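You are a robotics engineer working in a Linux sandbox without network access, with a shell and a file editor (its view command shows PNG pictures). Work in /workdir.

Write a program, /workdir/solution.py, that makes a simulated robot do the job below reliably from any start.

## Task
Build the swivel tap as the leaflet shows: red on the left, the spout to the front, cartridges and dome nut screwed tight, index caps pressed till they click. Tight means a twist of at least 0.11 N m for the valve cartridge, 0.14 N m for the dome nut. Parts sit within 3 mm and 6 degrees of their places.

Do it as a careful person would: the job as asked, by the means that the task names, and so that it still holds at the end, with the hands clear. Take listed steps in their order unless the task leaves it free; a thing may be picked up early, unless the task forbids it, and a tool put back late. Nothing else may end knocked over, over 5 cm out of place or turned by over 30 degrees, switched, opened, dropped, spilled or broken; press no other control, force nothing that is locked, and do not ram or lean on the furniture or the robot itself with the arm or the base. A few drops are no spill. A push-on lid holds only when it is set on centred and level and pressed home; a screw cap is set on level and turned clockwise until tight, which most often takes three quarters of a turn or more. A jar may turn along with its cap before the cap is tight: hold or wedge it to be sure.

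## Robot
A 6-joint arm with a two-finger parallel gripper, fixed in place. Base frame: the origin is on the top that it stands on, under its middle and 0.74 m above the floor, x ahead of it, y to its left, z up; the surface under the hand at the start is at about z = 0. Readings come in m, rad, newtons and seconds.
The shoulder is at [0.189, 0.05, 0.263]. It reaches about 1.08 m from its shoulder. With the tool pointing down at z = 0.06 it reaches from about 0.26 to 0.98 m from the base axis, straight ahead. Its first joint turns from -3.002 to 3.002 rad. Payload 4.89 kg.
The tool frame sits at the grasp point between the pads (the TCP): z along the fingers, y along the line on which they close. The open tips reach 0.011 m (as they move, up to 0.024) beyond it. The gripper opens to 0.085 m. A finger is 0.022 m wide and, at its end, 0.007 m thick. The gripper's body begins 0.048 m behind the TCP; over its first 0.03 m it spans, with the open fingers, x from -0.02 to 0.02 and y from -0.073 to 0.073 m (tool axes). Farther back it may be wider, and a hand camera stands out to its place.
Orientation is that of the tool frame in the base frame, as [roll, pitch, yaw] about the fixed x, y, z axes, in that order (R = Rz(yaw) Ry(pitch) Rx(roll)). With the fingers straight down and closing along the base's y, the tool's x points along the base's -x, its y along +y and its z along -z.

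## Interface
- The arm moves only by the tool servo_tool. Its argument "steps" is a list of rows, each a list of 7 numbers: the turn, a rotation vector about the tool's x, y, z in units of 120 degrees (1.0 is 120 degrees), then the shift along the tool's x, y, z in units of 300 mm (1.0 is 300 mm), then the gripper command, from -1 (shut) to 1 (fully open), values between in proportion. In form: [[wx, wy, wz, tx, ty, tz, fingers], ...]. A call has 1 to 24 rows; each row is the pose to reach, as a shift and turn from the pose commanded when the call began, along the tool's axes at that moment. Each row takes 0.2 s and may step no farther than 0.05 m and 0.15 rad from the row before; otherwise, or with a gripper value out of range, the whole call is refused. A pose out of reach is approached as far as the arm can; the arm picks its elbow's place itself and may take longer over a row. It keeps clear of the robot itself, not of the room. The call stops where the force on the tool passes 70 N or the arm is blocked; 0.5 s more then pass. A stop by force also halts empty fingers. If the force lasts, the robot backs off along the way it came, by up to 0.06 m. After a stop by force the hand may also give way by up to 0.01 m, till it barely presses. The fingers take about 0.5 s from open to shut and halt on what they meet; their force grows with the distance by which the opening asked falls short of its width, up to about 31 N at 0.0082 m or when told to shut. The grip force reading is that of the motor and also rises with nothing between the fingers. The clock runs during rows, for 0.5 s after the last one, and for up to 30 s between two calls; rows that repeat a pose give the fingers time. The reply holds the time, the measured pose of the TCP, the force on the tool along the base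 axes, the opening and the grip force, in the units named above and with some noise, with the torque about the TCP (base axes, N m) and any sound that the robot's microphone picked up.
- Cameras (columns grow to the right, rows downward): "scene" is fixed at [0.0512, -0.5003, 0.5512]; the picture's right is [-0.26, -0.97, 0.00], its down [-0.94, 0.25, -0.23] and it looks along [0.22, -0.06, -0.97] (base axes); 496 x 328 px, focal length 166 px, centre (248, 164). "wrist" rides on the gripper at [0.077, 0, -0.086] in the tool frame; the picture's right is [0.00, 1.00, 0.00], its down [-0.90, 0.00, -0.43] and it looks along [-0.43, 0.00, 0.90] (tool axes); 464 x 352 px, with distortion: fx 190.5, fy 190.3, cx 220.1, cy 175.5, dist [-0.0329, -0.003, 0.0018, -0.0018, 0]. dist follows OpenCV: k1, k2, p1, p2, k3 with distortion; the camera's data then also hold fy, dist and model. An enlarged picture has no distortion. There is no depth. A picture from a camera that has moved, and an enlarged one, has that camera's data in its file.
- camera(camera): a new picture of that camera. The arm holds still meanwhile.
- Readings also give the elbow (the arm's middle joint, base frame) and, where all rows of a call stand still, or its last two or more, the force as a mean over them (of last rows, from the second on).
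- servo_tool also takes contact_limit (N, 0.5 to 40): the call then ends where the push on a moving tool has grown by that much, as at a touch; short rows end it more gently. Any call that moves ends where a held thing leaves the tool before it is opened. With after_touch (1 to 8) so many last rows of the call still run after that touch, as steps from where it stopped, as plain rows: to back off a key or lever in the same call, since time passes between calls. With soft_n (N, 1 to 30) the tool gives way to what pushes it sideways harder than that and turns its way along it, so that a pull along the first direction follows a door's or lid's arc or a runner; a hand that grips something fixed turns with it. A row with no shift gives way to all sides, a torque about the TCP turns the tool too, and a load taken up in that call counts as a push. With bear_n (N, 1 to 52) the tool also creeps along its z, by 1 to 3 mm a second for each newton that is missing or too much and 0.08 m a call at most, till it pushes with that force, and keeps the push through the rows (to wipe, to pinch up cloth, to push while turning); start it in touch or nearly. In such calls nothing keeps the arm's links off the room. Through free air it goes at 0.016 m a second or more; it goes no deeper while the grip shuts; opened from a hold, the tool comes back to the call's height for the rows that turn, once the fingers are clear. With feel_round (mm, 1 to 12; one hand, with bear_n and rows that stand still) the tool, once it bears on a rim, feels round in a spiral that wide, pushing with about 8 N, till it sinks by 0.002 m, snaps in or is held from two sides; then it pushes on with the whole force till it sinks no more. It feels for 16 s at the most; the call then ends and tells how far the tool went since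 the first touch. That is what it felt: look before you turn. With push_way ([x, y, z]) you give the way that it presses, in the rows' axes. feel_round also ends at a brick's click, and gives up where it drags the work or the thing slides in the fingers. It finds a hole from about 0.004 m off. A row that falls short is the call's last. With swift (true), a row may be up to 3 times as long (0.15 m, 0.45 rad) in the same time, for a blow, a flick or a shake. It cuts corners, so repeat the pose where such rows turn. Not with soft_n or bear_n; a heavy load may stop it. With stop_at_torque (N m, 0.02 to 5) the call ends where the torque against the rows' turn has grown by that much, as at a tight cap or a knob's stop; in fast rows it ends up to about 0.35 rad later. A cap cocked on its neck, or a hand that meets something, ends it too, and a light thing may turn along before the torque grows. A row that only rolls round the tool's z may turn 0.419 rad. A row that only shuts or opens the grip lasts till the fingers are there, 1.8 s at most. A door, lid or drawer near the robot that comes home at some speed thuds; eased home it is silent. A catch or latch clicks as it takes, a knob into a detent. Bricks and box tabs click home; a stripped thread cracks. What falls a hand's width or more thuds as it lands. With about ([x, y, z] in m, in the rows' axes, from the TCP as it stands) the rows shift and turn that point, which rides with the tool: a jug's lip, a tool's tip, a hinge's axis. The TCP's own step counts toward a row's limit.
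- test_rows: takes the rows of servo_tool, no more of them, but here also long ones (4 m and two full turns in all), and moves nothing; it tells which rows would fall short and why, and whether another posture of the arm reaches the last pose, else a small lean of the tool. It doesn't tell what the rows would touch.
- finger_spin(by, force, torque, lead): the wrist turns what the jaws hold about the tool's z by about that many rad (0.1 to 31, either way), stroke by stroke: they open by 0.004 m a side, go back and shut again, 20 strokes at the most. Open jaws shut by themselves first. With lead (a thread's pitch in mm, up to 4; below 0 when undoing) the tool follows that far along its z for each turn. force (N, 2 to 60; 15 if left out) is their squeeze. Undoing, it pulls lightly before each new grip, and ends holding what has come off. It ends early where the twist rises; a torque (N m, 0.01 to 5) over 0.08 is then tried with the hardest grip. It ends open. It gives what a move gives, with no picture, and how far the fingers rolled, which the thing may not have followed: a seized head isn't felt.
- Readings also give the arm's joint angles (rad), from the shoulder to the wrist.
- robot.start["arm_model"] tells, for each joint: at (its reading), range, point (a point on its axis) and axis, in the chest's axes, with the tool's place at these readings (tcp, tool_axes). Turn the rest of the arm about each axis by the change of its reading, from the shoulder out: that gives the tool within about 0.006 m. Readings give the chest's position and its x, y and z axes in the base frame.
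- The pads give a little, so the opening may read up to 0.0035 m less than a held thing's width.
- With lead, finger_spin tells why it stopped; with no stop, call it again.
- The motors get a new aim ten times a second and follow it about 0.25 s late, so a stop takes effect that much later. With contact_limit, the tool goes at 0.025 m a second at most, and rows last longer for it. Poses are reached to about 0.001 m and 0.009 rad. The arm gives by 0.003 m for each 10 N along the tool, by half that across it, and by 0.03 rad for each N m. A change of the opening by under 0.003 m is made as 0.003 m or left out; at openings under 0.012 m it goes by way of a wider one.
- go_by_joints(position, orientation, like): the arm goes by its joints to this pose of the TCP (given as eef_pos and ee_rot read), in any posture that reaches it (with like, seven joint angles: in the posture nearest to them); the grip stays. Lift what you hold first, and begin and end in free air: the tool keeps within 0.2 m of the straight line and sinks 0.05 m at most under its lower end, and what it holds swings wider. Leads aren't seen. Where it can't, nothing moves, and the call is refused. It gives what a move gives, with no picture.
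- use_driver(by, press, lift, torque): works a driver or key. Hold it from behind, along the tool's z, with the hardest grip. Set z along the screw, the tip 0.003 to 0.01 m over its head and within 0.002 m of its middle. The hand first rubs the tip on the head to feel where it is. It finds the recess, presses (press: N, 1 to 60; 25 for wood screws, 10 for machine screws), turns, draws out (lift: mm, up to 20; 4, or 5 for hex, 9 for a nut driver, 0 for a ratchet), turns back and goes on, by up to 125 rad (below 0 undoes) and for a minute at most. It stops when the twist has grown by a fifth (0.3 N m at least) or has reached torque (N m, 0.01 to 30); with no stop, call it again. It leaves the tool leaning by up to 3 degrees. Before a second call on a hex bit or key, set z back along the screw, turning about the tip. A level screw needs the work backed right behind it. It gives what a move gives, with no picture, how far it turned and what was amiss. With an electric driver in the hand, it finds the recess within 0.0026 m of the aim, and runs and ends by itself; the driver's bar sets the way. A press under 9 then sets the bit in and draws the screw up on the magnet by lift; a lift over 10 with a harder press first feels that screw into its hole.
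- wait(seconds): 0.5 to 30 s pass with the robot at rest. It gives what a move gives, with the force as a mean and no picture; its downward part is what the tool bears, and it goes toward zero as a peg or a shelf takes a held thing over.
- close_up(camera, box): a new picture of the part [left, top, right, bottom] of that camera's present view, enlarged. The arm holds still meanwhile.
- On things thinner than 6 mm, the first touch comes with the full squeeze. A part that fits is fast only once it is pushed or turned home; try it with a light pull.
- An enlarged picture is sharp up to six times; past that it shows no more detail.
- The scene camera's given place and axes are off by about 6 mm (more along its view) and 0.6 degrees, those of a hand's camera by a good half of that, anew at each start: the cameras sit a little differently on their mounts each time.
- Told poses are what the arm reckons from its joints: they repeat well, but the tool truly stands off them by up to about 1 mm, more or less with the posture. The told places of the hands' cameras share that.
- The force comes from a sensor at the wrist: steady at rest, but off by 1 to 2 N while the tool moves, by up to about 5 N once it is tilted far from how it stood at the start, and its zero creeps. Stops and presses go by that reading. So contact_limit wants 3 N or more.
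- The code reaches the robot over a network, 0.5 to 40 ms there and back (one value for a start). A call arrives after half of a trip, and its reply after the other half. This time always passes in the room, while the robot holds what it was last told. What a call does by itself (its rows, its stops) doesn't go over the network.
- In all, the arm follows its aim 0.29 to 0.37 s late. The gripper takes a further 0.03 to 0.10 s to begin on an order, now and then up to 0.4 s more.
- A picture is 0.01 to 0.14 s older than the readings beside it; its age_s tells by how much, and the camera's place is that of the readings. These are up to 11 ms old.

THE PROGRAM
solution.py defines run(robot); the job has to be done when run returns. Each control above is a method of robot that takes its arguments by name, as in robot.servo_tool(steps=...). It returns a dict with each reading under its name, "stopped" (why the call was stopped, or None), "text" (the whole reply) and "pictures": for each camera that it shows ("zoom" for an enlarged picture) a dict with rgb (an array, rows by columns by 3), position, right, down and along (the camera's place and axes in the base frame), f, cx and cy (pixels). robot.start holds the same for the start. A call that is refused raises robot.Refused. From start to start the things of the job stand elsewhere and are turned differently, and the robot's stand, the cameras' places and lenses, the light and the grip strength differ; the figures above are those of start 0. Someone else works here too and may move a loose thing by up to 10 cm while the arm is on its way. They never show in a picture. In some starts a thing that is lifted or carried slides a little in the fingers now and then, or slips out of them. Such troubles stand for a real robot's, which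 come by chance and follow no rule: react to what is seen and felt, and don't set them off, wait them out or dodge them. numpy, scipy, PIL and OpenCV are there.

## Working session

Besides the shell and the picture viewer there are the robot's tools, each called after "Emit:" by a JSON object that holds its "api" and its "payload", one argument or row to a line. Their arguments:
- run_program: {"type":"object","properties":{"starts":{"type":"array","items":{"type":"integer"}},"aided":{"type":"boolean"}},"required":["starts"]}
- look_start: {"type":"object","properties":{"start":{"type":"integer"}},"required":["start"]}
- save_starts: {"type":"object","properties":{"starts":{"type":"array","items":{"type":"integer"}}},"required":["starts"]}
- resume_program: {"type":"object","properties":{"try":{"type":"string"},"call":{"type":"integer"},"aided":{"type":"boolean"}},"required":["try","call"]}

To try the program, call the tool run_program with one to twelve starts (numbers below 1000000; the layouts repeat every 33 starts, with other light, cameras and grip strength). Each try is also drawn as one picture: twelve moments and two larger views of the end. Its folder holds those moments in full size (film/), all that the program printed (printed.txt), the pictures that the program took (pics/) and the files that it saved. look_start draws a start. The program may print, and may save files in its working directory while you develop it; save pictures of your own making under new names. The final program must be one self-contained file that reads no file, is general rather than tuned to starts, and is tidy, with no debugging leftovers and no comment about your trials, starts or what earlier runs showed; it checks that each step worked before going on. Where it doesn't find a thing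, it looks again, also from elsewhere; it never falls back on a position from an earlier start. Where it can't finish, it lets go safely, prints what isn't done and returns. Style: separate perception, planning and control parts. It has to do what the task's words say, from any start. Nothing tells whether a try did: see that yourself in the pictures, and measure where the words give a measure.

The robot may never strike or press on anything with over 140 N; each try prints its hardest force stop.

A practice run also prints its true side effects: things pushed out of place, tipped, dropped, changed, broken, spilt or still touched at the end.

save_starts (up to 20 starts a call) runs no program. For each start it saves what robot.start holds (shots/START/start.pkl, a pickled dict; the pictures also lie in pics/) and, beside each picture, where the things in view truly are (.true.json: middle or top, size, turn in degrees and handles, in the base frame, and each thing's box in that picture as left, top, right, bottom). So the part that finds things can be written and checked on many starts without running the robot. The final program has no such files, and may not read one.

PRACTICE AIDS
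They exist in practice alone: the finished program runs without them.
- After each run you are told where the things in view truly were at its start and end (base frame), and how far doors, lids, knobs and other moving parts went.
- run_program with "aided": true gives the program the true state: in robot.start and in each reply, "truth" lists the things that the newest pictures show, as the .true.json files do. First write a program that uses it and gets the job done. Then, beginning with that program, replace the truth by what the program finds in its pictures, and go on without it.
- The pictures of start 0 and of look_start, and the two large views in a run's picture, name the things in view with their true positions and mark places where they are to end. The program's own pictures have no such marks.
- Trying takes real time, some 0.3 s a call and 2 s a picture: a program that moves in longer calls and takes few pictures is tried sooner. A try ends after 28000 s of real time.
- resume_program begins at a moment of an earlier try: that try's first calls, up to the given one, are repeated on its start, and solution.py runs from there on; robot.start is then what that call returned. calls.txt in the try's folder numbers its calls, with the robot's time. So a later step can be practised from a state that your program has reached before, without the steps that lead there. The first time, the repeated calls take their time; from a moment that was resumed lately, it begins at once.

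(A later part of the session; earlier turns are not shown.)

```bash
cd /workdir; cat dev/src/30_plan.py dev/src/32_choose.py
```

```text
# ======================================================================================
# Planning
# ======================================================================================

def tool_axes(yaw, tilt=0.0):
    """Fingers down with the camera's side towards yaw; a tilt swings the fingers to that side."""
    return turn(yaw * UP) @ np.diag([1.0, -1.0, -1.0]) @ turn([0.0, tilt, 0.0])


class Kinematics:
    """What the arm can reach with its elbow up, and paths that keep the wrist off its stop."""

    SPIN_LIMIT = 2.9
    ELBOW_BACK = 0.14    # how far the elbow may lean behind the shoulder, where a wall may stand

    def __init__(self, start):
        model = start['arm_model']
        points = np.array(model['point']) + start['chest position']
        across = np.array(model['axis'][1])

        def length(a, b):
            return np.linalg.norm(np.cross(points[b] - points[a], across))

        self.shoulder = point(points[0], points[1][2])
        self.upper_arm, self.forearm = length(1, 3), length(3, 4)
        self.wrist_link = abs((points[6] - points[5]) @ model['axis'][5])
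        self.side_offset = (points[5] - points[0]) @ across
        self.hand_length = np.linalg.norm(np.cross(np.array(model['tcp']) - model['point'][5], model['axis'][5]))

    def _wrist(self, p, along):
        """Where the forearm ends, from the shoulder, and the way from there to the hand."""
        wrist = p - self.hand_length * along - self.shoulder
        radius = max(np.hypot(wrist[0], wrist[1]), self.side_offset)
        swing = bearing(wrist) - np.arcsin(self.side_offset / radius)
        across = heading(swing + np.pi / 2)
        outward = unit(np.cross(along, across))
        end = wrist - self.wrist_link * outward
        return np.array([end @ heading(swing), end[2]]), outward

    def spin(self, pose):
        """The angle of the last joint."""
        _, outward = self._wrist(pose.p, pose.R[:, 2])
        return np.arctan2(outward @ pose.R[:, 1], -outward @ pose.R[:, 0])

    def with_spin(self, p, along, spin):
        _, outward = self._wrist(p, along)
        x = turn(spin * along) @ -outward
        return Pose(p, np.stack([x, np.cross(along, x), along], 1))

    def slack(self, pose):
        """How far inside the arm's reach a pose lies; below zero when it is out of reach."""
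        end, _ = self._wrist(pose.p, pose.R[:, 2])
        if abs(self.spin(pose)) > self.SPIN_LIMIT:
            return -1.0
        span = np.linalg.norm(end)
        cosine = (self.upper_arm ** 2 + span ** 2 - self.forearm ** 2) / (2 * self.upper_arm * span)
        elbow = self.upper_arm * np.cos(bearing(end) + np.arccos(np.clip(cosine, -1, 1)))
        return min(self.upper_arm + self.forearm - 0.008 - span, end[0] - 0.135, elbow + self.ELBOW_BACK)

    def raised(self, pose, height):
        """The pose straight above this one that comes nearest to a height within the arm's reach."""
        higher = (pose.at_height(z) for z in np.arange(height, pose.p[2], -0.01))
        return next((other for other in higher if self.slack(other) > 0.004), pose)

    def path(self, start, goal, count=40):
        """Poses along the straight way, bent outward where that would pass close to the shoulder."""
        spins = self.spin(start), self.spin(goal)
        nearest = min(gap(start.p, self.shoulder), gap(goal.p, self.shoulder), 0.38)
        poses = []
        for s in np.linspace(0, 1, count):
            p = start.p + s * (goal.p - start.p)
            out = point(p - self.shoulder, 0)
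            p = p + unit(out) * max(0.0, nearest - np.linalg.norm(out))
            along = unit((1 - s) * start.R[:, 2] + s * goal.R[:, 2])
            poses.append(self.with_spin(p, along, (1 - s) * spins[0] + s * spins[1]))
        return poses


def hand_blocks(opening):
    """The fingers and the palm as blocks of eight corners, in the tool frame."""
    pad, tip = opening / 2, tip_reach(opening)
    knuckle = 0.064 + 0.11 * opening

    def block(half_x, *outline):
        return np.array([(x, y, z) for x in (-half_x, half_x) for y, z in outline])

    finger = [
        block(0.011, (pad, tip), (pad + 0.007, tip), (pad, tip - 0.04), (pad + 0.007, tip - 0.04)),
        block(0.009, (pad + 0.007, tip - 0.006), (pad + 0.0135, tip - 0.006),
              (pad + 0.007, tip - 0.04), (pad + 0.0135, tip - 0.04)),
        block(0.019, (pad, tip - 0.038), (pad + 0.016, tip - 0.038), (0.004, -0.075), (0.022, -0.075)),
        block(0.014, (pad + 0.014, tip - 0.039), (pad + 0.033, tip - 0.039), (0.035, -0.085), (knuckle, -0.085)),
    ]
    palm = block(0.02, (-0.018, -0.048), (0.018, -0.048), (-0.04, -0.085), (0.04, -0.085))
    return finger + [corners * (1, -1, 1) for corners in finger] + [palm]


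@lru_cache
def hand_points(opening):
    """Points spread over the hand, its camera and the wrist, in the tool frame."""
    def box(xs, ys, zs):
        return np.array([(x, y, z) for x in xs for z in zs for y in ys])

    blocks = hand_blocks(opening) + [box((0.058, 0.102), (-0.017, 0.017), (-0.076, -0.118)),
                                     box((-0.058, -0.03), (-0.019, 0.019), (-0.082, -0.13))]
    points = []
    for corners in blocks:
        cube = corners.reshape(2, 2, 2, 3)
        for axis in range(3):
            span = np.linalg.norm(np.diff(cube, axis=axis), axis=-1).max()
            shares = np.linspace(0, 1, int(span / (0.012 if axis == 1 else 0.009)) + 2)
            cube = np.moveaxis(np.tensordot(np.stack([1 - shares, shares], 1), cube, (1, axis)), 0, axis)
        points.append(cube.reshape(-1, 3))
    points += [circle(16) * 0.04 - z * UP for z in np.arange(0.088, 0.3, 0.03)]
    return np.concatenate(points)


class Obstacles:
    """Upright posts (place, radius, top) and blocks (frame, half sizes, top) on the ground."""

    def __init__(self, posts, blocks, ground):
        self.places, self.radii, self.tops = (np.array(column) for column in zip(*posts))
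        self.blocks, self.ground = blocks, ground

    def clearance(self, points, headroom=1.5 * MM):
        """The least level distance from the points to what they don't pass over with this headroom."""
        least = 0.1 if self.ground is None else min(0.1, self.ground.clearance(points, headroom))
        low = points[points[:, 2] - headroom < self.tops.max()]
        if len(low) == 0:
            return least
        near = np.linalg.norm(self.places[:, :2] - low[:, :2].mean(0), axis=1) < 0.25
        beside = np.linalg.norm(low[:, None, :2] - self.places[near, :2], axis=-1) - self.radii[near]
        least = beside[low[:, 2:] - headroom < self.tops[near]].min(initial=least)
        for frame, half, top in self.blocks:
            over = np.abs(frame.to_local(low[low[:, 2] - headroom < top])[:, :2]) - half
            least = (np.linalg.norm(np.maximum(over, 0), axis=1) + np.minimum(over.max(1), 0)).min(initial=least)
        return least


class Bench:
    """What is known of the work: the body, the stand, the loose parts and what is built."""

    def __init__(self, body):
        self.body, self.stand, self.ground = body, None, None
        self.loose, self.built = [], []

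    def seated(self, kind, station):
        """A part as it is when it is home, with its x axis to the front."""
        return Part(kind, self.body.carry(Pose(point((STATION[station], 0), kind.seat), turn(-np.pi / 2 * UP))))

    def finished(self):
        return [self.seated(*step) for step in STEPS]

    def on_axis(self, place):
        """The fittings and built parts that stand at a place, as (radius, top)."""
        return [(radius, top) for foot, radius, top in self._posts(self.built) if gap(foot, place) < 6 * MM]

    def _posts(self, parts):
        return ([post for part in parts for post in part.posts()]
                + [(self.body.to_base([STATION[name], 0, 0]), *size) for name, size in FITTINGS.items()])

    def obstacles(self, parts=None, apart_from=None):
        """The body, the stand and the parts (all, unless some are given).

        With apart_from, a part, that part is left out, and so is all that stands on its axis.
        """
        parts = self.loose + self.built if parts is None else parts
        posts = self._posts(part for part in parts if part is not apart_from)
        blocks = [(self.body, BOARD_HALF, BOARD_TOP), (self.body, DECK_HALF, DECK_TOP), (self.body, BAR_HALF, BAR_TOP)]
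        if self.stand is not None:
            posts.append((self.stand.to_base([STAND_PLACES['peg'], 0, 0]), PEG_RADIUS, PEG_TOP))
            blocks.append((self.stand, STAND_HALF, STAND_TOP))
        if apart_from is not None:
            posts = [post for post in posts if gap(post[0], apart_from.frame.p) > 6 * MM]
        return Obstacles(posts, blocks, self.ground)


class Grip(NamedTuple):
    """A way to hold a part."""
    hold: Pose               # the tool's pose in the part's frame
    width: float
    use: str                 # one of USES
    rest: Pose = None        # the part's frame as it is set down at the origin
    opening: float = None    # of the fingers as they come and go


# What a grip is for, each the way to the one before: to fit a part to the tap, to stand it on its foot,
# to lay it on its side, or only to shift it on its head.
USES = ('fit', 'stand', 'lay', 'shift')


class Option(NamedTuple):
    """A pose to travel to, and what is planned from there."""
    cost: float
    above: Pose
    target: Pose = None
    grip: Grip = None
    sequel: 'Option' = None    # what has to be within reach afterwards


def hold_at(width, tips, yaw, tilt, aside=0.0):
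    """The tool's pose round an upright axis, with the lowest corner of the fingertips at `tips`.

    With `aside`, the axis runs that far from the middle of the pads.
    """
    R = tool_axes(yaw, tilt)
    crossing = aside - np.sign(tilt) * np.interp(abs(tilt), np.radians([0, 20, 45]), [0, 7.5 * MM, 10 * MM])
    height = tips + (11 * MM - abs(crossing)) * abs(np.sin(tilt))
    return Pose(height * UP - R @ (crossing, 0, tip_reach(width)), R)


def hold_across(kind, R, leans):
    """The tool's pose with these axes round a squat part, as deep as the table lets the fingertips
    reach while the part leans about its x axis by each of these angles."""
    asides, depths = np.linspace(-8, 8, 17) * MM, 6 * MM
    for angle in leans:
        up = (turn([angle, 0, 0]) @ R)[2]
        middle = kind.radius * np.sin(angle) + kind.height / 2 * abs(np.cos(angle))
        depths = np.minimum(depths, (middle - 1.5 * MM - asides * up[0] - 11 * MM * abs(up[0])) / -up[2])
    best = np.argmax(depths - 0.1 * abs(asides))
    return Pose(kind.height / 2 * UP + R @ (-asides[best], 0, depths[best] - tip_reach(kind.width)), R)


def resting(kind, axes):
    """The frame over the origin in which a part with these axes touches the table."""
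    return Pose(-Part(kind, Pose(np.zeros(3), axes)).surface()[:, 2].min() * UP, axes)


class Planner:
    """Ranks viewpoints, grips, ways to fit or set down a part, and routes between them."""

    YAWS = np.radians(np.arange(0, 360, 15))
    SIDEWAYS = np.radians([90, -90])
    TILTS = np.radians([10, 20, 30, 45, 55, -10, -20, -30, -45, -55])
    LINE_OF_SIGHT = unit(np.array([-0.14, 0.0, 1.0]))    # the middle of what the fingers leave free
    WORK_AREA = (0.425, 0.275)                           # half sizes round the body, for what is set down
    OVER_LOOSE, OVER_TAP = 0.095, 0.152                  # heights that clear any loose part, and the tap

    def __init__(self, kinematics, bench):
        self.kinematics, self.bench = kinematics, bench

    def _strain(self, now, *poses):
        """A cost for poses at the edge of the reach or far from the present one; None beyond it."""
        slack = min(self.kinematics.slack(pose) for pose in poses)
        if slack < 4 * MM:
            return None
        spin = self.kinematics.spin(poses[0])
        return (0.5 * ramp(slack, 0.04, 0.0) + 0.3 * ramp(abs(spin), 2.3, 2.9)
                + 0.03 * abs(spin - self.kinematics.spin(now)))

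    @staticmethod
    def _ranked(options):
        return sorted(options, key=lambda option: option.cost)

    @staticmethod
    def _lifted(pose, points, height):
        """The pose straight above this one at which the lowest of these points has that height."""
        return pose.shifted((height - pose.to_base(points)[:, 2].min()) * UP)

    def viewpoints(self, now, place, distance):
        """Poses that show a place from about straight above."""
        options = []
        for tilt, yaw in product(np.radians([8, 0, 18, -10, 28, -20, 40, -32]), self.YAWS):
            R = tool_axes(yaw, tilt)
            pose = Pose(place - R @ (CAMERA_MOUNT.p + distance * self.LINE_OF_SIGHT), R)
            strain = self._strain(now, pose)
            if strain is not None:
                options.append(Option(strain + 2 * abs(tilt - np.radians(8)) + 0.4 * gap(pose.p, now.p), pose))
        return self._in_open_air(self._ranked(options))

    def side_steps(self, pose, side):
        """Poses that show what this one shows from more to one side."""
        return self._in_open_air(Option(0, pose.shifted(side * step * pose.R[:, 1] + rise * UP))
                                 for step, rise in ((0.08, 0.0), (0.08, 0.05), (0.05, 0.0)))

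    def _in_open_air(self, options):
        obstacles = self.bench.obstacles()
        return (option for option in options
                if obstacles.clearance(option.above.to_base(hand_points(FULL_OPENING)[::3]), 0.012) > 0.015)

    def _holds(self, part):
        """The ways to hold a part, as (grip, cost)."""
        if not part.lies:
            return self._upright_holds(part)
        if part.kind is SPOUT:
            return chain(self._holds_of_spout(part), self._upright_holds(part))
        return self._holds_of_cartridge(part) if part.kind in TOPPLING else self._holds_of_cylinder(part)

    def _upright_holds(self, part):
        """Holds on a part from its top: straight ones to fit it, and others to stand it elsewhere."""
        kind = part.kind
        rest = resting(kind, turn([0, NOSE_DIP * (kind is SPOUT), 0]))
        for tilt, yaw in product((0.0, *self.TILTS), self.SIDEWAYS if kind is SPOUT else self.YAWS):
            hold = hold_at(kind.width, kind.tips, yaw, tilt)
            if tilt == 0 and (kind is not SPOUT or self._can_fit_spout(hold)):
                yield Grip(hold, kind.width, 'fit', rest), 0.0
            else:
                yield Grip(hold, kind.width, 'stand', rest), 1.5 + 2 * abs(tilt) + 0.2 * (tilt < 0)
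        if kind is not SPOUT and self._crowded(part):
            for aside, yaw in product((5.5 * MM, -5.5 * MM), np.radians(np.arange(0, 360, 5))):
                yield Grip(hold_at(kind.width, kind.tips, yaw, 0.0, aside), kind.width, 'stand', rest), 1.2

    def _holds_of_spout(self, part):
        """Holds to lay a fallen spout elsewhere: by its tube, or by its hub if it is on its head."""
        if part.on_head:
            for tilt, yaw in product(np.radians([45, 55, -45, -55]), self.SIDEWAYS):
                hold = Pose(SPOUT.height * UP, UPSIDE_DOWN).carry(hold_at(SPOUT.width, SPOUT.tips, yaw, tilt))
                yield self._to_lay(SPOUT, hold, SPOUT.width), 6.0
        else:
            for k in (3, 4, 5):
                yield from self._laying_holds(part, TUBE[k], TUBE[k + 1] - TUBE[k - 1], 2 * TUBE_RADIUS, 3 + k)

    def _holds_of_cartridge(self, part):
        """Holds to stand a fallen cartridge up, or to lay it elsewhere: by its hexagon, its stem or its ends."""
        for tilt, yaw in product(np.radians([45, 55]), self.SIDEWAYS):
            for tips, aside in ((15 * MM, 0.0), (9 * MM, 6 * MM)):
                hold = hold_at(HEXAGON_WIDTH, tips, yaw, tilt, aside)
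                yield Grip(hold, HEXAGON_WIDTH, 'stand', resting(part.kind, np.eye(3))), 3 + aside / 0.01
        for height, width, cost in ((20, HEXAGON_WIDTH, 6), (10, HEXAGON_WIDTH, 7), (31, HEXAGON_WIDTH, 7),
                                    (54, 8 * MM, 9)):
            yield from self._laying_holds(part, height * MM * UP, UP, width, cost)
        yield from self._laying_holds(part, part.kind.height / 2 * UP, np.eye(3)[0], part.kind.height, 10)

    def _holds_of_cylinder(self, part):
        """Holds to turn a squat part from its head onto its side, or from there till it drops onto its foot;
        and holds to take it where there is room for that."""
        kind, before = part.kind, lean(part.frame)
        use, after = ('lay', np.pi / 2) if part.on_head else ('stand', np.radians(25))
        for tilt, side in product(np.radians([10, 22, 35, 45, 55]), (1, -1)):
            last_tilt = before - after - tilt
            if abs(last_tilt) < np.radians(56):
                R = turn([-before, 0, 0]) @ tool_axes(side * np.pi / 2, side * tilt)
                hold, rest = hold_across(kind, R, (before, after)), resting(kind, turn([after, 0, 0]))
                for spun in (level_frame((0, 0), yaw) for yaw in (self.YAWS if part.on_head else (0.0,))):
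                    yield Grip(spun.carry(hold), kind.width, use, rest.carry(spun.inverse())), 3 + abs(tilt - last_tilt)
        if part.on_head:
            flip = Pose(kind.height * UP, UPSIDE_DOWN)
            for grip, cost in self._upright_holds(part.turned_over()):
                yield Grip(flip.carry(grip.hold), kind.width, 'shift', flip), 6 + cost
        else:
            yield from self._laying_holds(part, kind.height / 2 * UP, UP, kind.width, 6)
            yield from self._laying_holds(part, kind.height / 2 * UP, np.eye(3)[0], kind.height, 7)

    def _laying_holds(self, part, place, way, width, cost):
        """Holds from above on a place of a part, with the pads along a way; both are in the part's frame."""
        place = part.frame.to_base(place)
        site = part.frame.inverse().carry(level_frame(place, bearing(part.frame.R @ way)))
        for depth, tilt, yaw in product((7 * MM, 4 * MM), (0.0, *self.TILTS), (0.0, np.pi)):
            hold = site.carry(hold_at(width, max(place[2] - depth, 1.5 * MM), yaw, tilt))
            yield self._to_lay(part.kind, hold, width), cost + 2 * abs(tilt) + 0.5 * (depth < 5 * MM)

    @staticmethod
    def _to_lay(kind, hold, width):
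        return Grip(hold, width, 'lay', resting(kind, min(on_its_side(kind), key=lambda R: (R @ hold.R)[2, 2])))

    def _crowded(self, part):
        """Whether a part stands so close to something that only the edge of the pads may get at it."""
        return self.bench.obstacles(apart_from=part).clearance(part.frame.p[None]) < part.kind.radius + 0.015

    def _can_fit_spout(self, hold):
        return self.kinematics.slack(self.bench.seated(SPOUT, 'middle').frame.carry(hold)) > 0.01

    def _free_grips(self, now, part, obstacles, uses):
        """The grips for these uses that are in reach and leave the hand clear."""
        for grip, cost in self._holds(part):
            pose, width = part.frame.carry(grip.hold), grip.width
            if grip.use not in uses or pose.R[2, 2] > -0.55 or abs(pose.R[2, 1]) > 0.45:
                continue
            above = self._lifted(pose, hand_points(width), self.OVER_LOOSE)
            above = above.at_height(max(above.p[2], pose.p[2] + part.kind.height - part.kind.tips + 0.015))
            strain = self._strain(now, pose, above)
            lowest = min(each.to_base(hand_points(width))[:, 2].min() for each in (pose, grip.rest.carry(grip.hold)))
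            if strain is None or lowest < 0.5 * MM:
                continue
            for spare, extra_cost in ((14 * MM, 0.0), (7 * MM, 0.5)):
                clearance = obstacles.clearance(pose.to_base(hand_points(width + spare)))
                if clearance > 2 * MM:
                    sight = np.linspace(part.top, above.to_base(CAMERA_MOUNT.p), 20)
                    cost += 0.8 * ramp(clearance, 15 * MM, 0.0) + 0.4 * (obstacles.clearance(sight) < part.kind.radius)
                    yield Option(cost + strain + extra_cost, above, pose, grip._replace(opening=width + spare))
                    break

    def grips(self, now, part):
        return self._ranked(self._free_grips(now, part, self.bench.obstacles(apart_from=part), USES))

    def _ease(self, now, part, others):
        """How well a part can be gripped among these others: 3 for fitting it and with room to spare,
        2 with room to spare, 1 barely, 0 not at all."""
        ease = 0
        for option in self._free_grips(now, part, self.bench.obstacles(others), USES):
            roomy = option.grip.opening > option.grip.width + 0.01
            ease = max(ease, 1 + roomy + (roomy and option.grip.use == 'fit'))
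            if ease == 3:
                break
        return ease

    def hemmed_in(self, now, coming):
        """The loose parts that get harder to grip once another part is on the tap."""
        def suffers(part):
            after = self._ease(now, part, self.bench.built + [coming])
            return after < 3 and after < self._ease(now, part, self.bench.built)

        return [part for part in self.bench.loose
                if part.kind is not coming.kind and gap(part.frame.p, coming.frame.p) < 0.25 and suffers(part)]

    def crowding(self, now, part):
        """A neighbour that has to be moved away before a part can be gripped, if there is one."""
        others = sorted((other for other in self.bench.loose if other is not part),
                        key=lambda other: min(gap(place, part.frame.p) for place, _, _ in other.posts()))
        for count in range(4):
            if self._ease(now, part, others[count:] + self.bench.built):
                return next((other for other in others[:count] if self.grips(now, other)), None)
        return None

    def fittings(self, now, seated, grip):
        """The ways to bring a held part over its station."""
        obstacles = self.bench.obstacles(apart_from=seated)
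        options = []
        for yaw in (0.0,) if seated.kind is SPOUT else self.YAWS:
            frame = Pose(seated.frame.p, turn(yaw * UP) @ seated.frame.R)
            pose, above = frame.carry(grip.hold), frame.at_height(self.OVER_TAP).carry(grip.hold)
            strain = self._strain(now, pose, above)
            clearance = obstacles.clearance(pose.to_base(hand_points(grip.width + 10 * MM)))
            if strain is not None and clearance > 0:
                options.append(Option(strain + 0.2 * abs(self.kinematics.spin(pose))
                                      + ramp(clearance, 15 * MM, 0.0), above, pose))
        return self._ranked(options)

    def straddles(self, now, spout):
        """The ways to bring the fingers down to both sides of the spout's tube."""
        options = []
        for yaw in (0.0, np.pi):
            hold = hold_at(2 * TUBE_RADIUS, TUBE[6, 2] - TUBE_RADIUS, yaw, 0.0).shifted(point(TUBE[6], 0))
            pose = spout.frame.carry(hold)
            above = pose.shifted(0.055 * UP)
            strain = self._strain(now, pose, above)
            if strain is not None:
                options.append(Option(strain, above, pose, Grip(hold, 2 * TUBE_RADIUS + 2 * MM, 'fit', opening=0.04)))
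        return self._ranked(options)

    def set_downs(self, now, part, grip):
        """The ways to set a held part down where it can be gripped better, the nearest first."""
        kind, bench = part.kind, self.bench
        next_use = USES[max(USES.index(grip.use) - 1, 0)]
        obstacles = bench.obstacles([other for other in bench.loose if other is not part] + bench.finished())
        spots = Grid(bench.body, self.WORK_AREA, 0.025).floor.reshape(-1, 3)
        spots = [spot for spot in spots[bench.ground.room(spots) > 0.1]
                 if gap(spot, part.frame.p) > 0.04
                 and self.kinematics.slack(self.kinematics.with_spin(point(spot, 0.1), -UP, 0.0)) > 0.09
                 and obstacles.clearance(spot + circle(12) * kind.radius) > 0.045]
        for spot in sorted(spots, key=lambda spot: gap(spot, now.p)):
            options = []
            for yaw in self.YAWS[::2]:
                placed = Part(kind, level_frame(spot, yaw).carry(grip.rest))
                pose = placed.frame.carry(grip.hold)
                outline = np.concatenate([placed.surface(), pose.to_base(hand_points(grip.opening))])
                above = pose.shifted(self.OVER_LOOSE * UP)
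                strain = self._strain(now, pose, above)
                if (strain is None or outline[:, 2].min() < -3 * MM or obstacles.clearance(outline) < 0.015
                        or bench.ground.room(placed.surface()).min() < 0.03
                        or (np.abs(bench.body.to_local(placed.surface())[:, :2]) > self.WORK_AREA).any()):
                    continue
                sequel = next(self._free_grips(now, placed.settled(), obstacles, (next_use,)), None)
                if sequel is not None:
                    options.append(Option(strain, above, pose, sequel=sequel))
            yield from self._ranked(options)[:2]

    def routes(self, start, goal, points):
        """Lists of poses that take these points of the tool to a goal, over all that is in the way."""
        obstacles = self.bench.obstacles()
        floor = min(self.OVER_LOOSE, *(pose.to_base(points)[:, 2].min() for pose in (start, goal))) - 5 * MM

        def clear(a, b):
            for pose in self.kinematics.path(a, b, 16):
                swept = pose.to_base(points)
                if swept[:, 2].min() < floor or obstacles.clearance(swept, 0.012) < 0.012:
                    return False
            return True

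        for by_the_tap in (False, True):
            for height in (0.0, 0.17, 0.2, 0.23, 0.27, 0.32, 0.37):
                legs = [self.kinematics.raised(pose, height) for pose in (start, goal)]
                if by_the_tap:
                    spin = np.mean([self.kinematics.spin(pose) for pose in legs])
                    legs.insert(1, self.over_tap(max(height, 0.25), spin))
                if all(clear(a, b) for a, b in zip(legs, legs[1:])):
                    yield legs + [goal]
                    break

    def over_tap(self, height, spin=0.0):
        return self.kinematics.with_spin(point(self.bench.body.p, height), -UP, spin)
```

```bash
cd /workdir; cat dev/src/40_control.py
```

```text
# ======================================================================================
# Control
# ======================================================================================

class Trouble(Exception):
    """A step did not go as planned."""


class Arm:
    """Moves the tool by poses in the base frame, and keeps track of the pose last commanded."""

    ROW_SHIFT, ROW_TURN, MAX_ROWS = 0.045, 0.115, 24

    def __init__(self, robot):
        self.robot = robot
        self.kinematics = Kinematics(robot.start)
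        self.clicks = 0
        self._read(robot.start)
        self.aim = self.pose
        self.asked_opening = min(self.opening, FULL_OPENING)

    def _read(self, reply):
        self.clicks += any(line.startswith('heard') and ('snap' in line or 'click' in line)
                           for line in reply.get('text', '').splitlines())
        self.pose = Pose(np.array(reply['eef_pos']), Rotation.from_euler('xyz', reply['ee_rot']).as_matrix())
        self.opening = reply['opening']
        return reply.get('stopped')

    def _rows(self, poses):
        """The poses as rows; a turn goes on past half a circle the way it began."""
        rows, before = [], np.zeros(3)
        for pose in poses:
            rotation = turn_between(self.aim.R, pose.R)
            other_way = rotation * (1 - 2 * np.pi / max(np.linalg.norm(rotation), 1e-9))
            if rotation.any() and np.linalg.norm(other_way - before) < np.linalg.norm(rotation - before):
                rotation = other_way
            before = rotation
            rows.append([*rotation / np.radians(120), *self.aim.to_local(pose.p) / 0.3,
                         2 * self.asked_opening / FULL_OPENING - 1])
        return rows

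    def _servo(self, poses, **options):
        """Goes through the poses, one row each; gives the reason of a stop, if there is one."""
        for first in range(0, len(poses), self.MAX_ROWS):
            batch = poses[first:first + self.MAX_ROWS]
            stopped = self._read(self.robot.servo_tool(steps=self._rows(batch), **options))
            if stopped:
                return stopped
            self.aim = batch[-1]
        return None

    def _paced(self, path, pace):
        """Rows along a path that start and end gently."""
        steps = [max(np.linalg.norm(b.p - a.p) / self.ROW_SHIFT,
                     np.linalg.norm(turn_between(a.R, b.R)) / self.ROW_TURN) for a, b in zip(path, path[1:])]
        progress = np.concatenate([[0], np.cumsum(steps)]) / pace
        count = int(np.ceil(progress[-1] + 2 * min(1.0, progress[-1])))
        speeds = np.minimum(1.0, (np.minimum(np.arange(count), np.arange(count)[::-1]) + 1) / 3)
        rows = []
        for reached in np.cumsum(speeds) / max(speeds.sum(), 1e-9) * progress[-1]:
            position = np.interp(reached, progress, np.arange(len(path)))
            k = min(int(position), len(path) - 2)
            rows.append(between(path[k], path[k + 1], position - k))
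        return rows

    def travel(self, *goals, pace=1.0):
        """Moves through free air, from goal to goal."""
        rows, start = [], self.aim
        for goal in goals:
            rows += self._paced(self.kinematics.path(start, goal), pace)
            start = goal
        stopped = self._servo(rows + [start])
        if stopped or np.linalg.norm(self.pose.p - start.p) > 0.01:
            self.aim = self.pose
            raise Trouble(f'a free move ended early: {stopped}')
        self.aim = between(self.aim, self.pose, 0.6)

    def can_reach(self, *goals):
        """Whether the robot itself finds the way through these goals free."""
        poses, start = [], self.aim
        for goal in goals:
            poses += self.kinematics.path(start, goal, self.MAX_ROWS // len(goals) + 1)[1:]
            start = goal
        if min(map(self.kinematics.slack, poses)) < min(self.kinematics.slack(self.aim), 0) - 0.03:
            return False
        try:
            verdict = self.robot.test_rows(steps=self._rows(poses))
        except self.robot.Refused:
            return True
        return 'row' not in str(verdict.get('would fall short', ''))

    def settle_at(self, p, tolerance=0.35 * MM):
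        """Nudges the tool until it reads this position; the joints move in small steps."""
        for _ in range(4):
            miss = p - self.pose.p
            if gap(p, self.pose.p) < tolerance and abs(miss[2]) < 1.0 * MM:
                return
            stopped = self._servo([self.aim.shifted(0.8 * miss)] * 2)
            if stopped:
                self.aim = self.pose
                raise Trouble(f'a small move ended early: {stopped}')

    def probe(self, shift, limit, step):
        """Moves straight on until the push has grown by `limit`; tells whether it has."""
        start, count = self.aim, int(np.ceil(np.linalg.norm(shift) / step))
        poses = [start.shifted(shift * (k + 1) / count) for k in range(count)]
        stopped = self._servo(poses, contact_limit=limit)
        if stopped:
            way = unit(shift)
            self.aim = start.shifted(way * ((self.pose.p - start.p) @ way))
            if 'changed by as much as was asked' not in stopped:
                self.aim = self.pose
                raise Trouble(f'a guarded move ended early: {stopped}')
        return bool(stopped)

    def bear(self, force, **options):
        """Pushes along the tool with this force for a moment."""
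        self._servo([self.aim] * 3, bear_n=force, **options)
        self.aim = self.pose

    def screw(self, pitch, twist):
        """Turns what is between the jaws clockwise for a while; tells whether it has got tight."""
        stopped = self._read(self.robot.finger_spin(by=14.0, force=20, torque=twist, lead=pitch))
        self.aim, self.asked_opening = self.pose, self.opening
        if self.opening < 0.01:
            raise Trouble('it got lost while it was turned')
        return 'rose to the torque' in (stopped or '')

    def jump(self, goal):
        """Goes by the joints, where no straight way is free; tells whether it found a way."""
        try:
            self._read(self.robot.go_by_joints(position=goal.p.tolist(), like=list(self.robot.start['joint angles']),
                                               orientation=Rotation.from_matrix(goal.R).as_euler('xyz').tolist()))
        except self.robot.Refused:
            return False
        self.aim = self.pose
        return True

    def set_opening(self, opening):
        self.asked_opening = float(np.clip(opening, 0.0, FULL_OPENING))
        self._servo([self.aim])


def between(a, b, share):
    return Pose(a.p + share * (b.p - a.p), a.R @ turn(share * turn_between(a.R, b.R)))


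class Camera:
    """Takes pictures, most of them with the wrist camera."""

    def __init__(self, robot, arm):
        self.robot, self.arm = robot, arm
        self.lens = robot.start['pictures']['wrist']
        self.mount = CAMERA_MOUNT

    def scene(self):
        return View(self.robot.camera(camera='scene')['pictures']['scene'])

    def whole(self):
        return View(self.robot.camera(camera='wrist')['pictures']['wrist'], self.mount, hand_blocks(self.arm.opening))

    def close(self, place, radius, in_hand=False):
        """A view of the ball with this radius round a place, as far as the camera can see it."""
        tool = self.arm.pose
        local = Pose(tool.to_base(self.mount.p), tool.R @ self.mount.R).to_local(place)
        size = np.array(self.lens['rgb'].shape[1::-1])
        middle = local[:2] / local[2] * self.lens['f'] + (self.lens['cx'], self.lens['cy'])
        half = size * np.clip(self.lens['f'] * radius * np.linalg.norm(local) / local[2] ** 2 / size[1], 1 / 12, 0.5)
        middle = np.clip(middle, half, size - half)
        box = [int(round(value)) for value in (*(middle - half), *(middle + half))]
        picture = self.robot.close_up(camera='wrist', box=box)['pictures']['zoom']
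        return View(picture, self.mount, None if in_hand else hand_blocks(self.arm.opening))
```

```bash
cd /workdir; cat dev/src/50_job.py
```

```text
# ======================================================================================
# The job
# ======================================================================================

class Load(NamedTuple):
    """What is in the hand."""
    part: Part      # as it stood where it was picked up
    grip: Grip


class Job:
    """Looks, plans and moves, step by step, and checks each step before the next."""

    ATTEMPTS = 10
    LOOKOUTS = [(0.48, 0.0), (0.45, -0.17), (0.45, 0.15)]
    CALIBRATION_POSES = [(-2.4, 0, 0.26), (-2.0, -0.05, 0.18), (-0.8, 0.05, 0.18),
                         (0.4, 0, 0.26), (1.0, -0.05, 0.18), (2.4, 0.05, 0.18)]     # spin, x on the body, height
    SURVEYED = (0.62, 0.33)                                                          # half sizes, round the body
    NEAR_SURVEY = [(0, -0.11), (-0.3, -0.11), (-0.3, 0.11), (0, 0.11), (0.3, 0.11), (0.3, -0.11)]
    WIDE_SURVEY = [(0.48, -0.2), (0.16, -0.22), (-0.16, -0.22), (-0.48, -0.2),
                   (-0.48, 0.2), (-0.16, 0.17), (0.16, 0.17), (0.48, 0.2)]

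    def __init__(self, robot):
        self.arm = Arm(robot)
        self.camera = Camera(robot, self.arm)
        self.bench = Bench(None)
        self.planner = Planner(self.arm.kinematics, self.bench)
        self.load = None
        self.to_do = list(STEPS)
        self.surveys = 0
        self.reached_station = False    # whether the part of this step has been on its station

    def run(self):
        try:
            self.find_tap()
            self.calibrate()
            self.survey()
            while self.to_do:
                self.build(*self.to_do[0])
                self.to_do.pop(0)
            self.aim_spout()
        except Trouble as trouble:
            print(f'Stopped: {trouble}.')
        self.withdraw()
        for kind, station in self.to_do:
            print(f'Not done: {kind.name} at the {station} station.')

    def build(self, kind, station):
        """One step of the leaflet. After a trouble it looks anew and goes on from what it sees."""
        seated, self.reached_station = self.bench.seated(kind, station), False
        for attempt in range(self.ATTEMPTS):
            try:
                left = self.recover(seated) if attempt else None
                if left is None:
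                    self.make_room(seated)
                    self.fetch(kind)
                    self.set_on(seated)
                else:
                    self.take_again(left, seated)
                self.fasten(seated)
                self.check_seat(seated)
                if kind is SPOUT:
                    self.aim_spout()
                self.bench.built.append(seated)
                return
            except Trouble as trouble:
                print(f'{kind.name}: {trouble}.')
        raise Trouble(f'the {kind.name} could not be fitted')

    def recover(self, seated):
        """Frees the hand and looks round; gives the part if it was left on its station."""
        doubted = [seated.kind] + ([] if self.load is None else [self.load.part.kind])
        self.let_go()
        if self.reached_station:
            self.go(self.planner.viewpoints(self.arm.aim, seated.top, 0.2))
            left = self.look_closely(seated, 6 * MM, np.array([0, 5, 10, 20, 30, 45]) * MM)
            if left.score > seated.kind.shows:
                return left
        self.reached_station = False
        self.survey(doubted)
        return None

    # ---- getting about ---------------------------------------------------------------

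    def go(self, options):
        """Travels to the first of the options that the arm can reach, and gives it."""
        points = hand_points(self.arm.asked_opening if self.load is None else self.load.grip.width)[::3]
        if self.load is not None:
            held = Part(self.load.part.kind, self.load.grip.hold.inverse())
            points = np.concatenate([points, held.surface()])
        refused = []
        for option in islice(options, 400):
            if any(gap(option.above.p, pose.p) < 0.05 and np.linalg.norm(turn_between(option.above.R, pose.R)) < 0.15
                   for pose in refused):
                continue
            onward = [] if option.target is None else [option.target]
            if option.sequel is not None:
                onward += [option.sequel.above, option.sequel.target]
            for route in self.planner.routes(self.arm.aim, option.above, points):
                if self.arm.can_reach(*route, *onward):
                    self.arm.travel(*route)
                    return option
            refused.append(option.above)
        raise Trouble('there is no way to get there')

    def go_high(self, place):
        """Travels to somewhere high over a place, before anything is known of the table."""
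        kinematics = self.arm.kinematics
        goals = [kinematics.with_spin(point(place, height), -UP, spin) for height in (0.38, 0.32)
                 for spin in (kinematics.spin(self.arm.aim), 0.0, 1.5, -1.5)]
        goals = [goal for goal in goals if kinematics.slack(goal) > 0]
        for goal in goals:
            if self.arm.can_reach(goal):
                self.arm.travel(goal)
                return
        if not any(self.arm.jump(goal) for goal in goals):
            raise Trouble('the arm finds no way over the table')

    def rise(self, height):
        """Takes the tool straight up to this height, or as near to it as the arm reaches."""
        goal = self.arm.kinematics.raised(self.arm.aim, height)
        if goal is not self.arm.aim:
            self.arm.travel(goal, pace=0.5)

    def withdraw(self):
        """Sets down what is held, and takes the hand away from the work."""
        try:
            self.let_go()
            if self.bench.body is not None:
                self.go(Option(0, self.planner.over_tap(height)) for height in (0.32, 0.26))
        except Trouble as trouble:
            print(f'While withdrawing: {trouble}.')

    # ---- looking ---------------------------------------------------------------------

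    def look_at(self, place, distance, radius):
        self.go(self.planner.viewpoints(self.arm.aim, place, distance))
        return self.camera.close(place, radius)

    def find_tap(self):
        """Finds the body from afar, then from straight above."""
        for lookout in (None, *self.LOOKOUTS):
            if lookout is not None:
                self.go_high(lookout)
            body, match = max((find_body(view) for view in (self.camera.scene(), self.camera.whole())),
                              key=lambda found: found[1])
            if match < 0.3:
                continue
            self.bench.body = body
            self.go_high(body.p)
            view = self.look_at(point(body.p, 0.05), 0.36, 0.15)
            self.bench.body, match = find_body(view)
            if match > 0.5 and dots_shown(view, self.bench.body) > 0.5:
                return
        self.bench.body = None
        raise Trouble('the body of the tap is not to be seen')

    def calibrate(self):
        """Measures the body's place and the camera's mount from views of the bare body."""
        body, views = self.bench.body, []
        for spin, x, z in self.CALIBRATION_POSES:
            pose = self.arm.kinematics.with_spin(body.to_base([x, -0.02, z]), -UP, spin)
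            if self.arm.can_reach(pose):
                self.arm.travel(pose)
                views.append(self.camera.close(body.to_base([0, -0.02, 0.06]), 0.085))
        for search in (12 * MM, 6 * MM, 3 * MM):
            sightings = [sighting for view in views for sighting in sight_marks(view, body, search)]
            if len(sightings) < 8:
                raise Trouble('the marks on the body do not show')
            self.camera.mount, body, error = solve_mount(sightings, body)
        if error > 0.8 * MM:
            raise Trouble('the views of the body do not agree')
        self.bench.body = body

    def survey(self, doubted=()):
        """Finds all loose parts anew, each time from slightly different places.

        If some are missing, it looks on from farther out. The doubted kinds may have fallen over.
        """
        bench, wanted = self.bench, [kind for kind, _ in self.to_do]
        offset = 0.04 * heading(2.4 * self.surveys) * (self.surveys > 0)
        self.surveys += 1
        close_views, whole_views = [], []
        for places in (self.NEAR_SURVEY, self.WIDE_SURVEY):
            for xy in places:
                try:
                    close_views.append(self.look_at(bench.body.to_base(point(xy, 0) + offset), 0.42, 0.2))
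                except Trouble:
                    continue
                if bench.ground is None:
                    whole_views.append(self.camera.whole())
            if not close_views:
                continue
            bench.ground = bench.ground or Ground(whole_views, bench.body)
            bench.loose = find_parts(close_views, Grid(bench.body, self.SURVEYED, 1.5 * MM), bench.body, wanted)
            bench.stand = find_stand(bench.loose) or bench.stand
            for kind in dict.fromkeys(wanted):
                sure = [part for part in bench.loose
                        if part.kind is not kind or kind not in doubted or kind not in TOPPLING and part.score > 0.45]
                if sum(part.kind is kind for part in sure) < wanted.count(kind):
                    self.seek_fallen(kind, close_views, sure)
            if len(bench.loose) == len(wanted):
                break

    def seek_fallen(self, kind, views, others):
        """Looks for a part by its outline, among others. If it has fallen, that counts, not what was taken for it."""
        bench, tried = self.bench, []
        for guess in propose_fallen(views, Grid(bench.body, self.SURVEYED, 2.5 * MM), kind, others):
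            if len(tried) == 3 or on_body(bench.body, guess.middle) or any(gap(guess.middle, p) < 0.05 for p in tried):
                continue
            tried.append(guess.middle)
            seen = self.look_from_sides(guess, others)
            if seen is not None:
                if lean(seen.frame) > 0.25 or all(gap(seen.frame.p, part.frame.p) > 0.01 for part in bench.loose):
                    bench.loose = others + [seen]
                return

    def look_from_sides(self, part, others):
        """A part that may lie in any way, as it shows from above and from both sides; None if it doesn't."""
        views, radius = [], part.reach + 0.025
        with suppress(Trouble):
            views.append(self.look_at(part.middle, 0.26, radius))
        above = self.arm.aim
        for side in (-1, 1) if views else ():
            with suppress(Trouble):
                self.go(self.planner.side_steps(above, side))
                views.append(self.camera.close(part.middle, radius))
        return locate_fallen(views, part, others + self.bench.built) if views else None

    def view_of(self, part, margin, in_hand=False):
        middle = part.frame.to_base(np.mean([height for _, height in part.kind.rims]) * UP)
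        view = self.camera.close(middle, part.kind.radius + margin + 0.014, in_hand)
        view.covers = [] if in_hand else self.bench.on_axis(part.frame.p)
        return view

    def look_closely(self, part, search, shifts):
        """What shows of a part near where it should be."""
        return locate(self.view_of(part, search), part, search, shifts)

    def look_in_hand(self):
        """Measures how the held part sits in the fingers; tells whether it shows there."""
        self.check_load()
        seen = locate_held(self.view_of(self.held(), 6 * MM, in_hand=True), self.held())
        if seen.score > 0.7:
            self.load = Load(self.load.part, self.load.grip._replace(hold=seen.frame.inverse().carry(self.arm.pose)))
        return seen.score > 0.7

    # ---- taking and setting down -----------------------------------------------------

    def make_room(self, seated):
        """Moves away the parts that would be hard to get at once this one is on the tap."""
        for part in self.planner.hemmed_in(self.arm.aim, seated):
            self.pick(part)
            self.set_down()

    def fetch(self, kind):
        """Takes a part of this kind in a grip that it can be fitted with."""
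        def best_cost(part):
            return min((option.cost for option in self.planner.grips(self.arm.aim, part)), default=np.inf)

        for _ in range(8):
            parts = [part for part in self.bench.loose if part.kind is kind]
            if not parts:
                raise Trouble('it is nowhere to be seen')
            part = min(parts, key=best_cost)
            self.pick(self.planner.crowding(self.arm.aim, part) or part)
            if self.load.part is part and self.load.grip.use == 'fit':
                return
            self.set_down()
        raise Trouble('no good grip on it was found')

    def approach(self, part):
        """Brings the open hand over a part, which is looked at closely; gives the grip to take."""
        in_doubt = part.lies
        for _ in range(4):
            if in_doubt:
                seen = self.look_from_sides(part, [other for other in self.bench.loose if other is not part])
                if seen is None:
                    break
                part.frame = seen.frame
            grip = self.go(self.planner.grips(self.arm.aim, part)).grip
            self.arm.set_opening(grip.opening)
            if part.lies:
                return grip
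            view, shifts = self.view_of(part, 8 * MM), np.array(part.kind.rests) - part.frame.p[2]
            seen = locate(view, part, 8 * MM, [0.0, *shifts[(abs(shifts) > MM) & (abs(shifts) < 0.02)]])
            in_doubt = seen.score < 0.55 or locate_on_head(view, part, 8 * MM).score > ON_HEAD
            if not in_doubt:
                moved, part.frame = np.linalg.norm(seen.frame.p - part.frame.p), seen.frame
                if moved < 4 * MM:
                    return grip
        raise Trouble(f'the {part.kind.name} is not where it was')

    def grasp(self, part):
        """Closes the fingers on a part; gives the height that the hand came from."""
        grip = self.approach(part)
        pose = part.frame.carry(grip.hold)
        above = pose.at_height(self.arm.aim.p[2])
        self.arm.travel(above)
        self.arm.settle_at(above.p)
        if self.arm.probe(pose.p - above.p + 0.01 * UP, 6, 8 * MM):
            raise Trouble(f'the hand met something on its way down to the {part.kind.name}')
        self.arm.settle_at(pose.p + 0.01 * UP)
        if self.arm.probe(-0.01 * UP, 6, 3 * MM) and self.arm.pose.p[2] > pose.p[2] + 3 * MM:
            raise Trouble(f'the hand met something beside the {part.kind.name}')
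        self.arm.set_opening(0)
        if abs(self.arm.opening - grip.width) > 4.5 * MM:
            raise Trouble(f'the fingers did not close on the {part.kind.name} as they should')
        self.load = Load(part, grip)
        return above.p[2]

    def pick(self, part):
        height = self.grasp(part)
        self.bench.loose.remove(part)
        if not part.lies and lean(part.frame) > np.radians(10):    # cocked on a peg or in a hole, it would jam
            self.straighten(part.frame.p)
        if self.arm.probe(0.04 * UP, 15, 8 * MM):
            raise Trouble(f'the {part.kind.name} does not come free')
        self.rise(height)
        self.check_load()

    def check_load(self):
        if self.arm.opening < self.load.grip.width - 6 * MM:
            raise Trouble(f'the {self.load.part.kind.name} has slipped in the fingers')

    def held(self):
        """The held part where the grip has it."""
        return Part(self.load.part.kind, self.arm.pose.carry(self.load.grip.hold.inverse()))

    def straighten(self, foot):
        """Turns the held part upright, with its foot at this place."""
        axes = self.held().frame.R
        self.arm.travel(Pose(foot, turn(np.cross(axes[:, 2], UP)) @ axes).carry(self.load.grip.hold), pace=0.3)

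    def set_down(self):
        """Stands the held part on a free spot of the table."""
        part, grip = self.load
        option = self.go(self.planner.set_downs(self.arm.aim, part, grip))
        if not self.arm.probe(option.target.p - option.above.p + 0.02 * UP, 5, 8 * MM):
            self.arm.probe(-0.048 * UP, 4, 2 * MM)
        self.arm.set_opening(grip.opening)
        self.bench.loose.append(Part(part.kind, option.target.carry(grip.hold.inverse())).settled())
        self.load = None
        self.rise(option.above.p[2])

    def lift_off(self):
        """Draws the held part up till it is higher than the tap; tells whether it came free."""
        start = self.arm.aim
        goal = self.arm.kinematics.raised(start, start.p[2] + self.planner.OVER_TAP - self.held().frame.p[2])
        return goal is start or not self.arm.probe(goal.p - start.p, 20, 8 * MM)

    def let_go(self):
        """Leaves the hand empty and clear of what it was working on."""
        if self.load is not None and self.arm.opening > 4 * MM:
            part, grip = self.load
            if self.arm.opening < grip.width - 6 * MM:    # it hangs by a thinner place, higher up
                slide = part.kind.height - part.kind.tips - 0.01
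                self.load = Load(part, grip._replace(hold=grip.hold.shifted(slide * UP)))
            if self.lift_off():
                self.set_down()
        self.load = None
        self.arm.set_opening(self.arm.opening + 8 * MM)
        self.rise(min(self.arm.aim.p[2] + 0.1, 0.2))

    # ---- fitting ---------------------------------------------------------------------

    def line_up(self, seated):
        """Brings the held part, as the camera shows it, upright over its station."""
        for _ in range(3):
            if not self.look_in_hand():
                raise Trouble('it does not show in the hand')
            frame = self.held().frame
            miss = point(seated.frame.p - frame.p, 0)
            if lean(frame) > np.radians(15):
                raise Trouble('it has tipped in the fingers')
            if lean(frame) > np.radians(1.8):
                self.straighten(frame.p + miss)
            elif np.linalg.norm(miss) > 1.5 * MM:
                self.arm.settle_at(self.arm.pose.p + miss)
            else:
                return

    def set_on(self, seated):
        """Sets the held part on its station, as far down as it goes without fastening."""
        kind = seated.kind

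        def above(height):
            return self.held().frame.p[2] - height

        self.go(self.planner.fittings(self.arm.aim, seated, self.load.grip))
        self.line_up(seated)
        self.reached_station, self.arm.clicks = True, 0
        self.arm.probe(-above(kind.entry + 4 * MM) * UP, 6, 6 * MM)
        self.arm.settle_at(self.arm.pose.p + point(seated.frame.p - self.held().frame.p, 0), 0.3 * MM)
        for limit, feel, slack in ((6, False, 1.2 * MM), (14, False, 1.5 * MM), (12, True, 2.5 * MM)):
            if feel:
                self.arm.bear(10, feel_round=4)
            self.arm.probe(-max(above(kind.set_on) + 2 * MM, MM) * UP, limit, 3 * MM)
            if above(kind.set_on) < slack or self.look_in_hand() and above(kind.set_on) < slack:
                return
        raise Trouble('it does not go on')

    def take_again(self, left, seated):
        """Grips a part that was left on its station, and sets it on anew if it isn't well on."""
        self.grasp(left)
        well_on = (gap(left.frame.p, seated.frame.p) < 2 * MM and lean(left.frame) < np.radians(3)
                   and left.frame.p[2] < seated.kind.set_on + 2 * MM)
        if not well_on and self.lift_off():
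            self.set_on(seated)

    def fasten(self, seated):
        """Screws the part tight or presses it home where it needs that, and takes the hand off."""
        kind, grip = seated.kind, self.load.grip
        self.load = None
        if kind in THREADS:
            slide = grip.hold.p[2] - hold_at(grip.width, kind.tips, 0.0, 0.0).p[2]
            if slide > 3 * MM:
                self.arm.set_opening(grip.width + 10 * MM)
                self.arm.probe(-slide * UP, 6, 3 * MM)
            if not any(self.arm.screw(*THREADS[kind]) for _ in range(5)):
                raise Trouble('it does not get tight')
        self.arm.set_opening(grip.width + 10 * MM)
        self.rise(max(self.arm.aim.p[2] + 0.03, 0.17))
        if kind in CAP.values():
            self.press_home(seated)

    def press_home(self, seated):
        """Presses a cap with the shut fingers, harder and harder, until it has clicked."""
        self.arm.set_opening(0)
        contact = seated.top + tip_reach(0) * UP
        self.arm.travel(Pose(contact + 8 * MM * UP, self.arm.aim.R))
        for limit in (20, 38):
            self.arm.probe((contact[2] - 0.02 - self.arm.pose.p[2]) * UP, limit, 2 * MM)
            if self.arm.clicks:
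                break
        else:
            self.arm.bear(50)
        self.rise(contact[2] + 0.035)
        self.arm.set_opening(0.04)
        if not self.arm.clicks:
            raise Trouble('it did not click')

    def check_seat(self, seated):
        """Looks whether a part sits in its place; in doubt, also from straight above.

        The first look is aslant, so a part that sits too high shows as shifted.
        """
        seen = self.look_closely(seated, 5 * MM, ())
        if seen.score > seated.kind.shows and gap(seen.frame.p, seated.frame.p) < 1.5 * MM:
            return
        self.go(self.planner.viewpoints(self.arm.aim, seated.top, 0.2))
        seen = self.look_closely(seated, 5 * MM, (0.0, 5 * MM, 10 * MM))
        if (seen.score < seated.kind.shows or np.linalg.norm(seen.frame.p - seated.frame.p) > 2.5 * MM
                or lean(seen.frame) > np.radians(5)):
            raise Trouble('it does not sit in its place')

    def aim_spout(self):
        """Looks where the spout points, and swings it to the front if it is off."""
        seated = self.bench.seated(SPOUT, 'middle')
        for allowed in np.radians([1.3, 1.8, 2.3, 2.8]):
            view = self.look_at(seated.frame.to_base(TUBE[4]), 0.28, 0.11)
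            seen = find_tube([view], seated, bearing(seated.frame.R[:, 0]) + np.radians(np.arange(-45, 46, 3)))
            error = turn_between(seated.frame.R, seen.frame.R)[2]
            if abs(error) < allowed:
                return
            self.swing_spout(seen, -error - np.sign(error) * np.radians(1))    # the fingers have play
        raise Trouble('the spout does not point to the front')

    def swing_spout(self, spout, angle):
        """Turns the spout on its post, with its tube loosely between the fingers."""
        option = self.go(self.planner.straddles(self.arm.aim, spout))
        self.arm.set_opening(option.grip.opening)
        if self.arm.probe(option.target.p - option.above.p, 6, 6 * MM):
            raise Trouble('the hand met something beside the spout')
        self.arm.set_opening(option.grip.width)
        self.arm.travel(*(Pose(spout.frame.p, turn(share * angle * UP) @ spout.frame.R).carry(option.grip.hold)
                          for share in (1 / 3, 2 / 3, 1)), pace=0.2)
        self.arm.set_opening(option.grip.opening)
        self.rise(option.above.p[2])


def run(robot):
    Job(robot).run()
```

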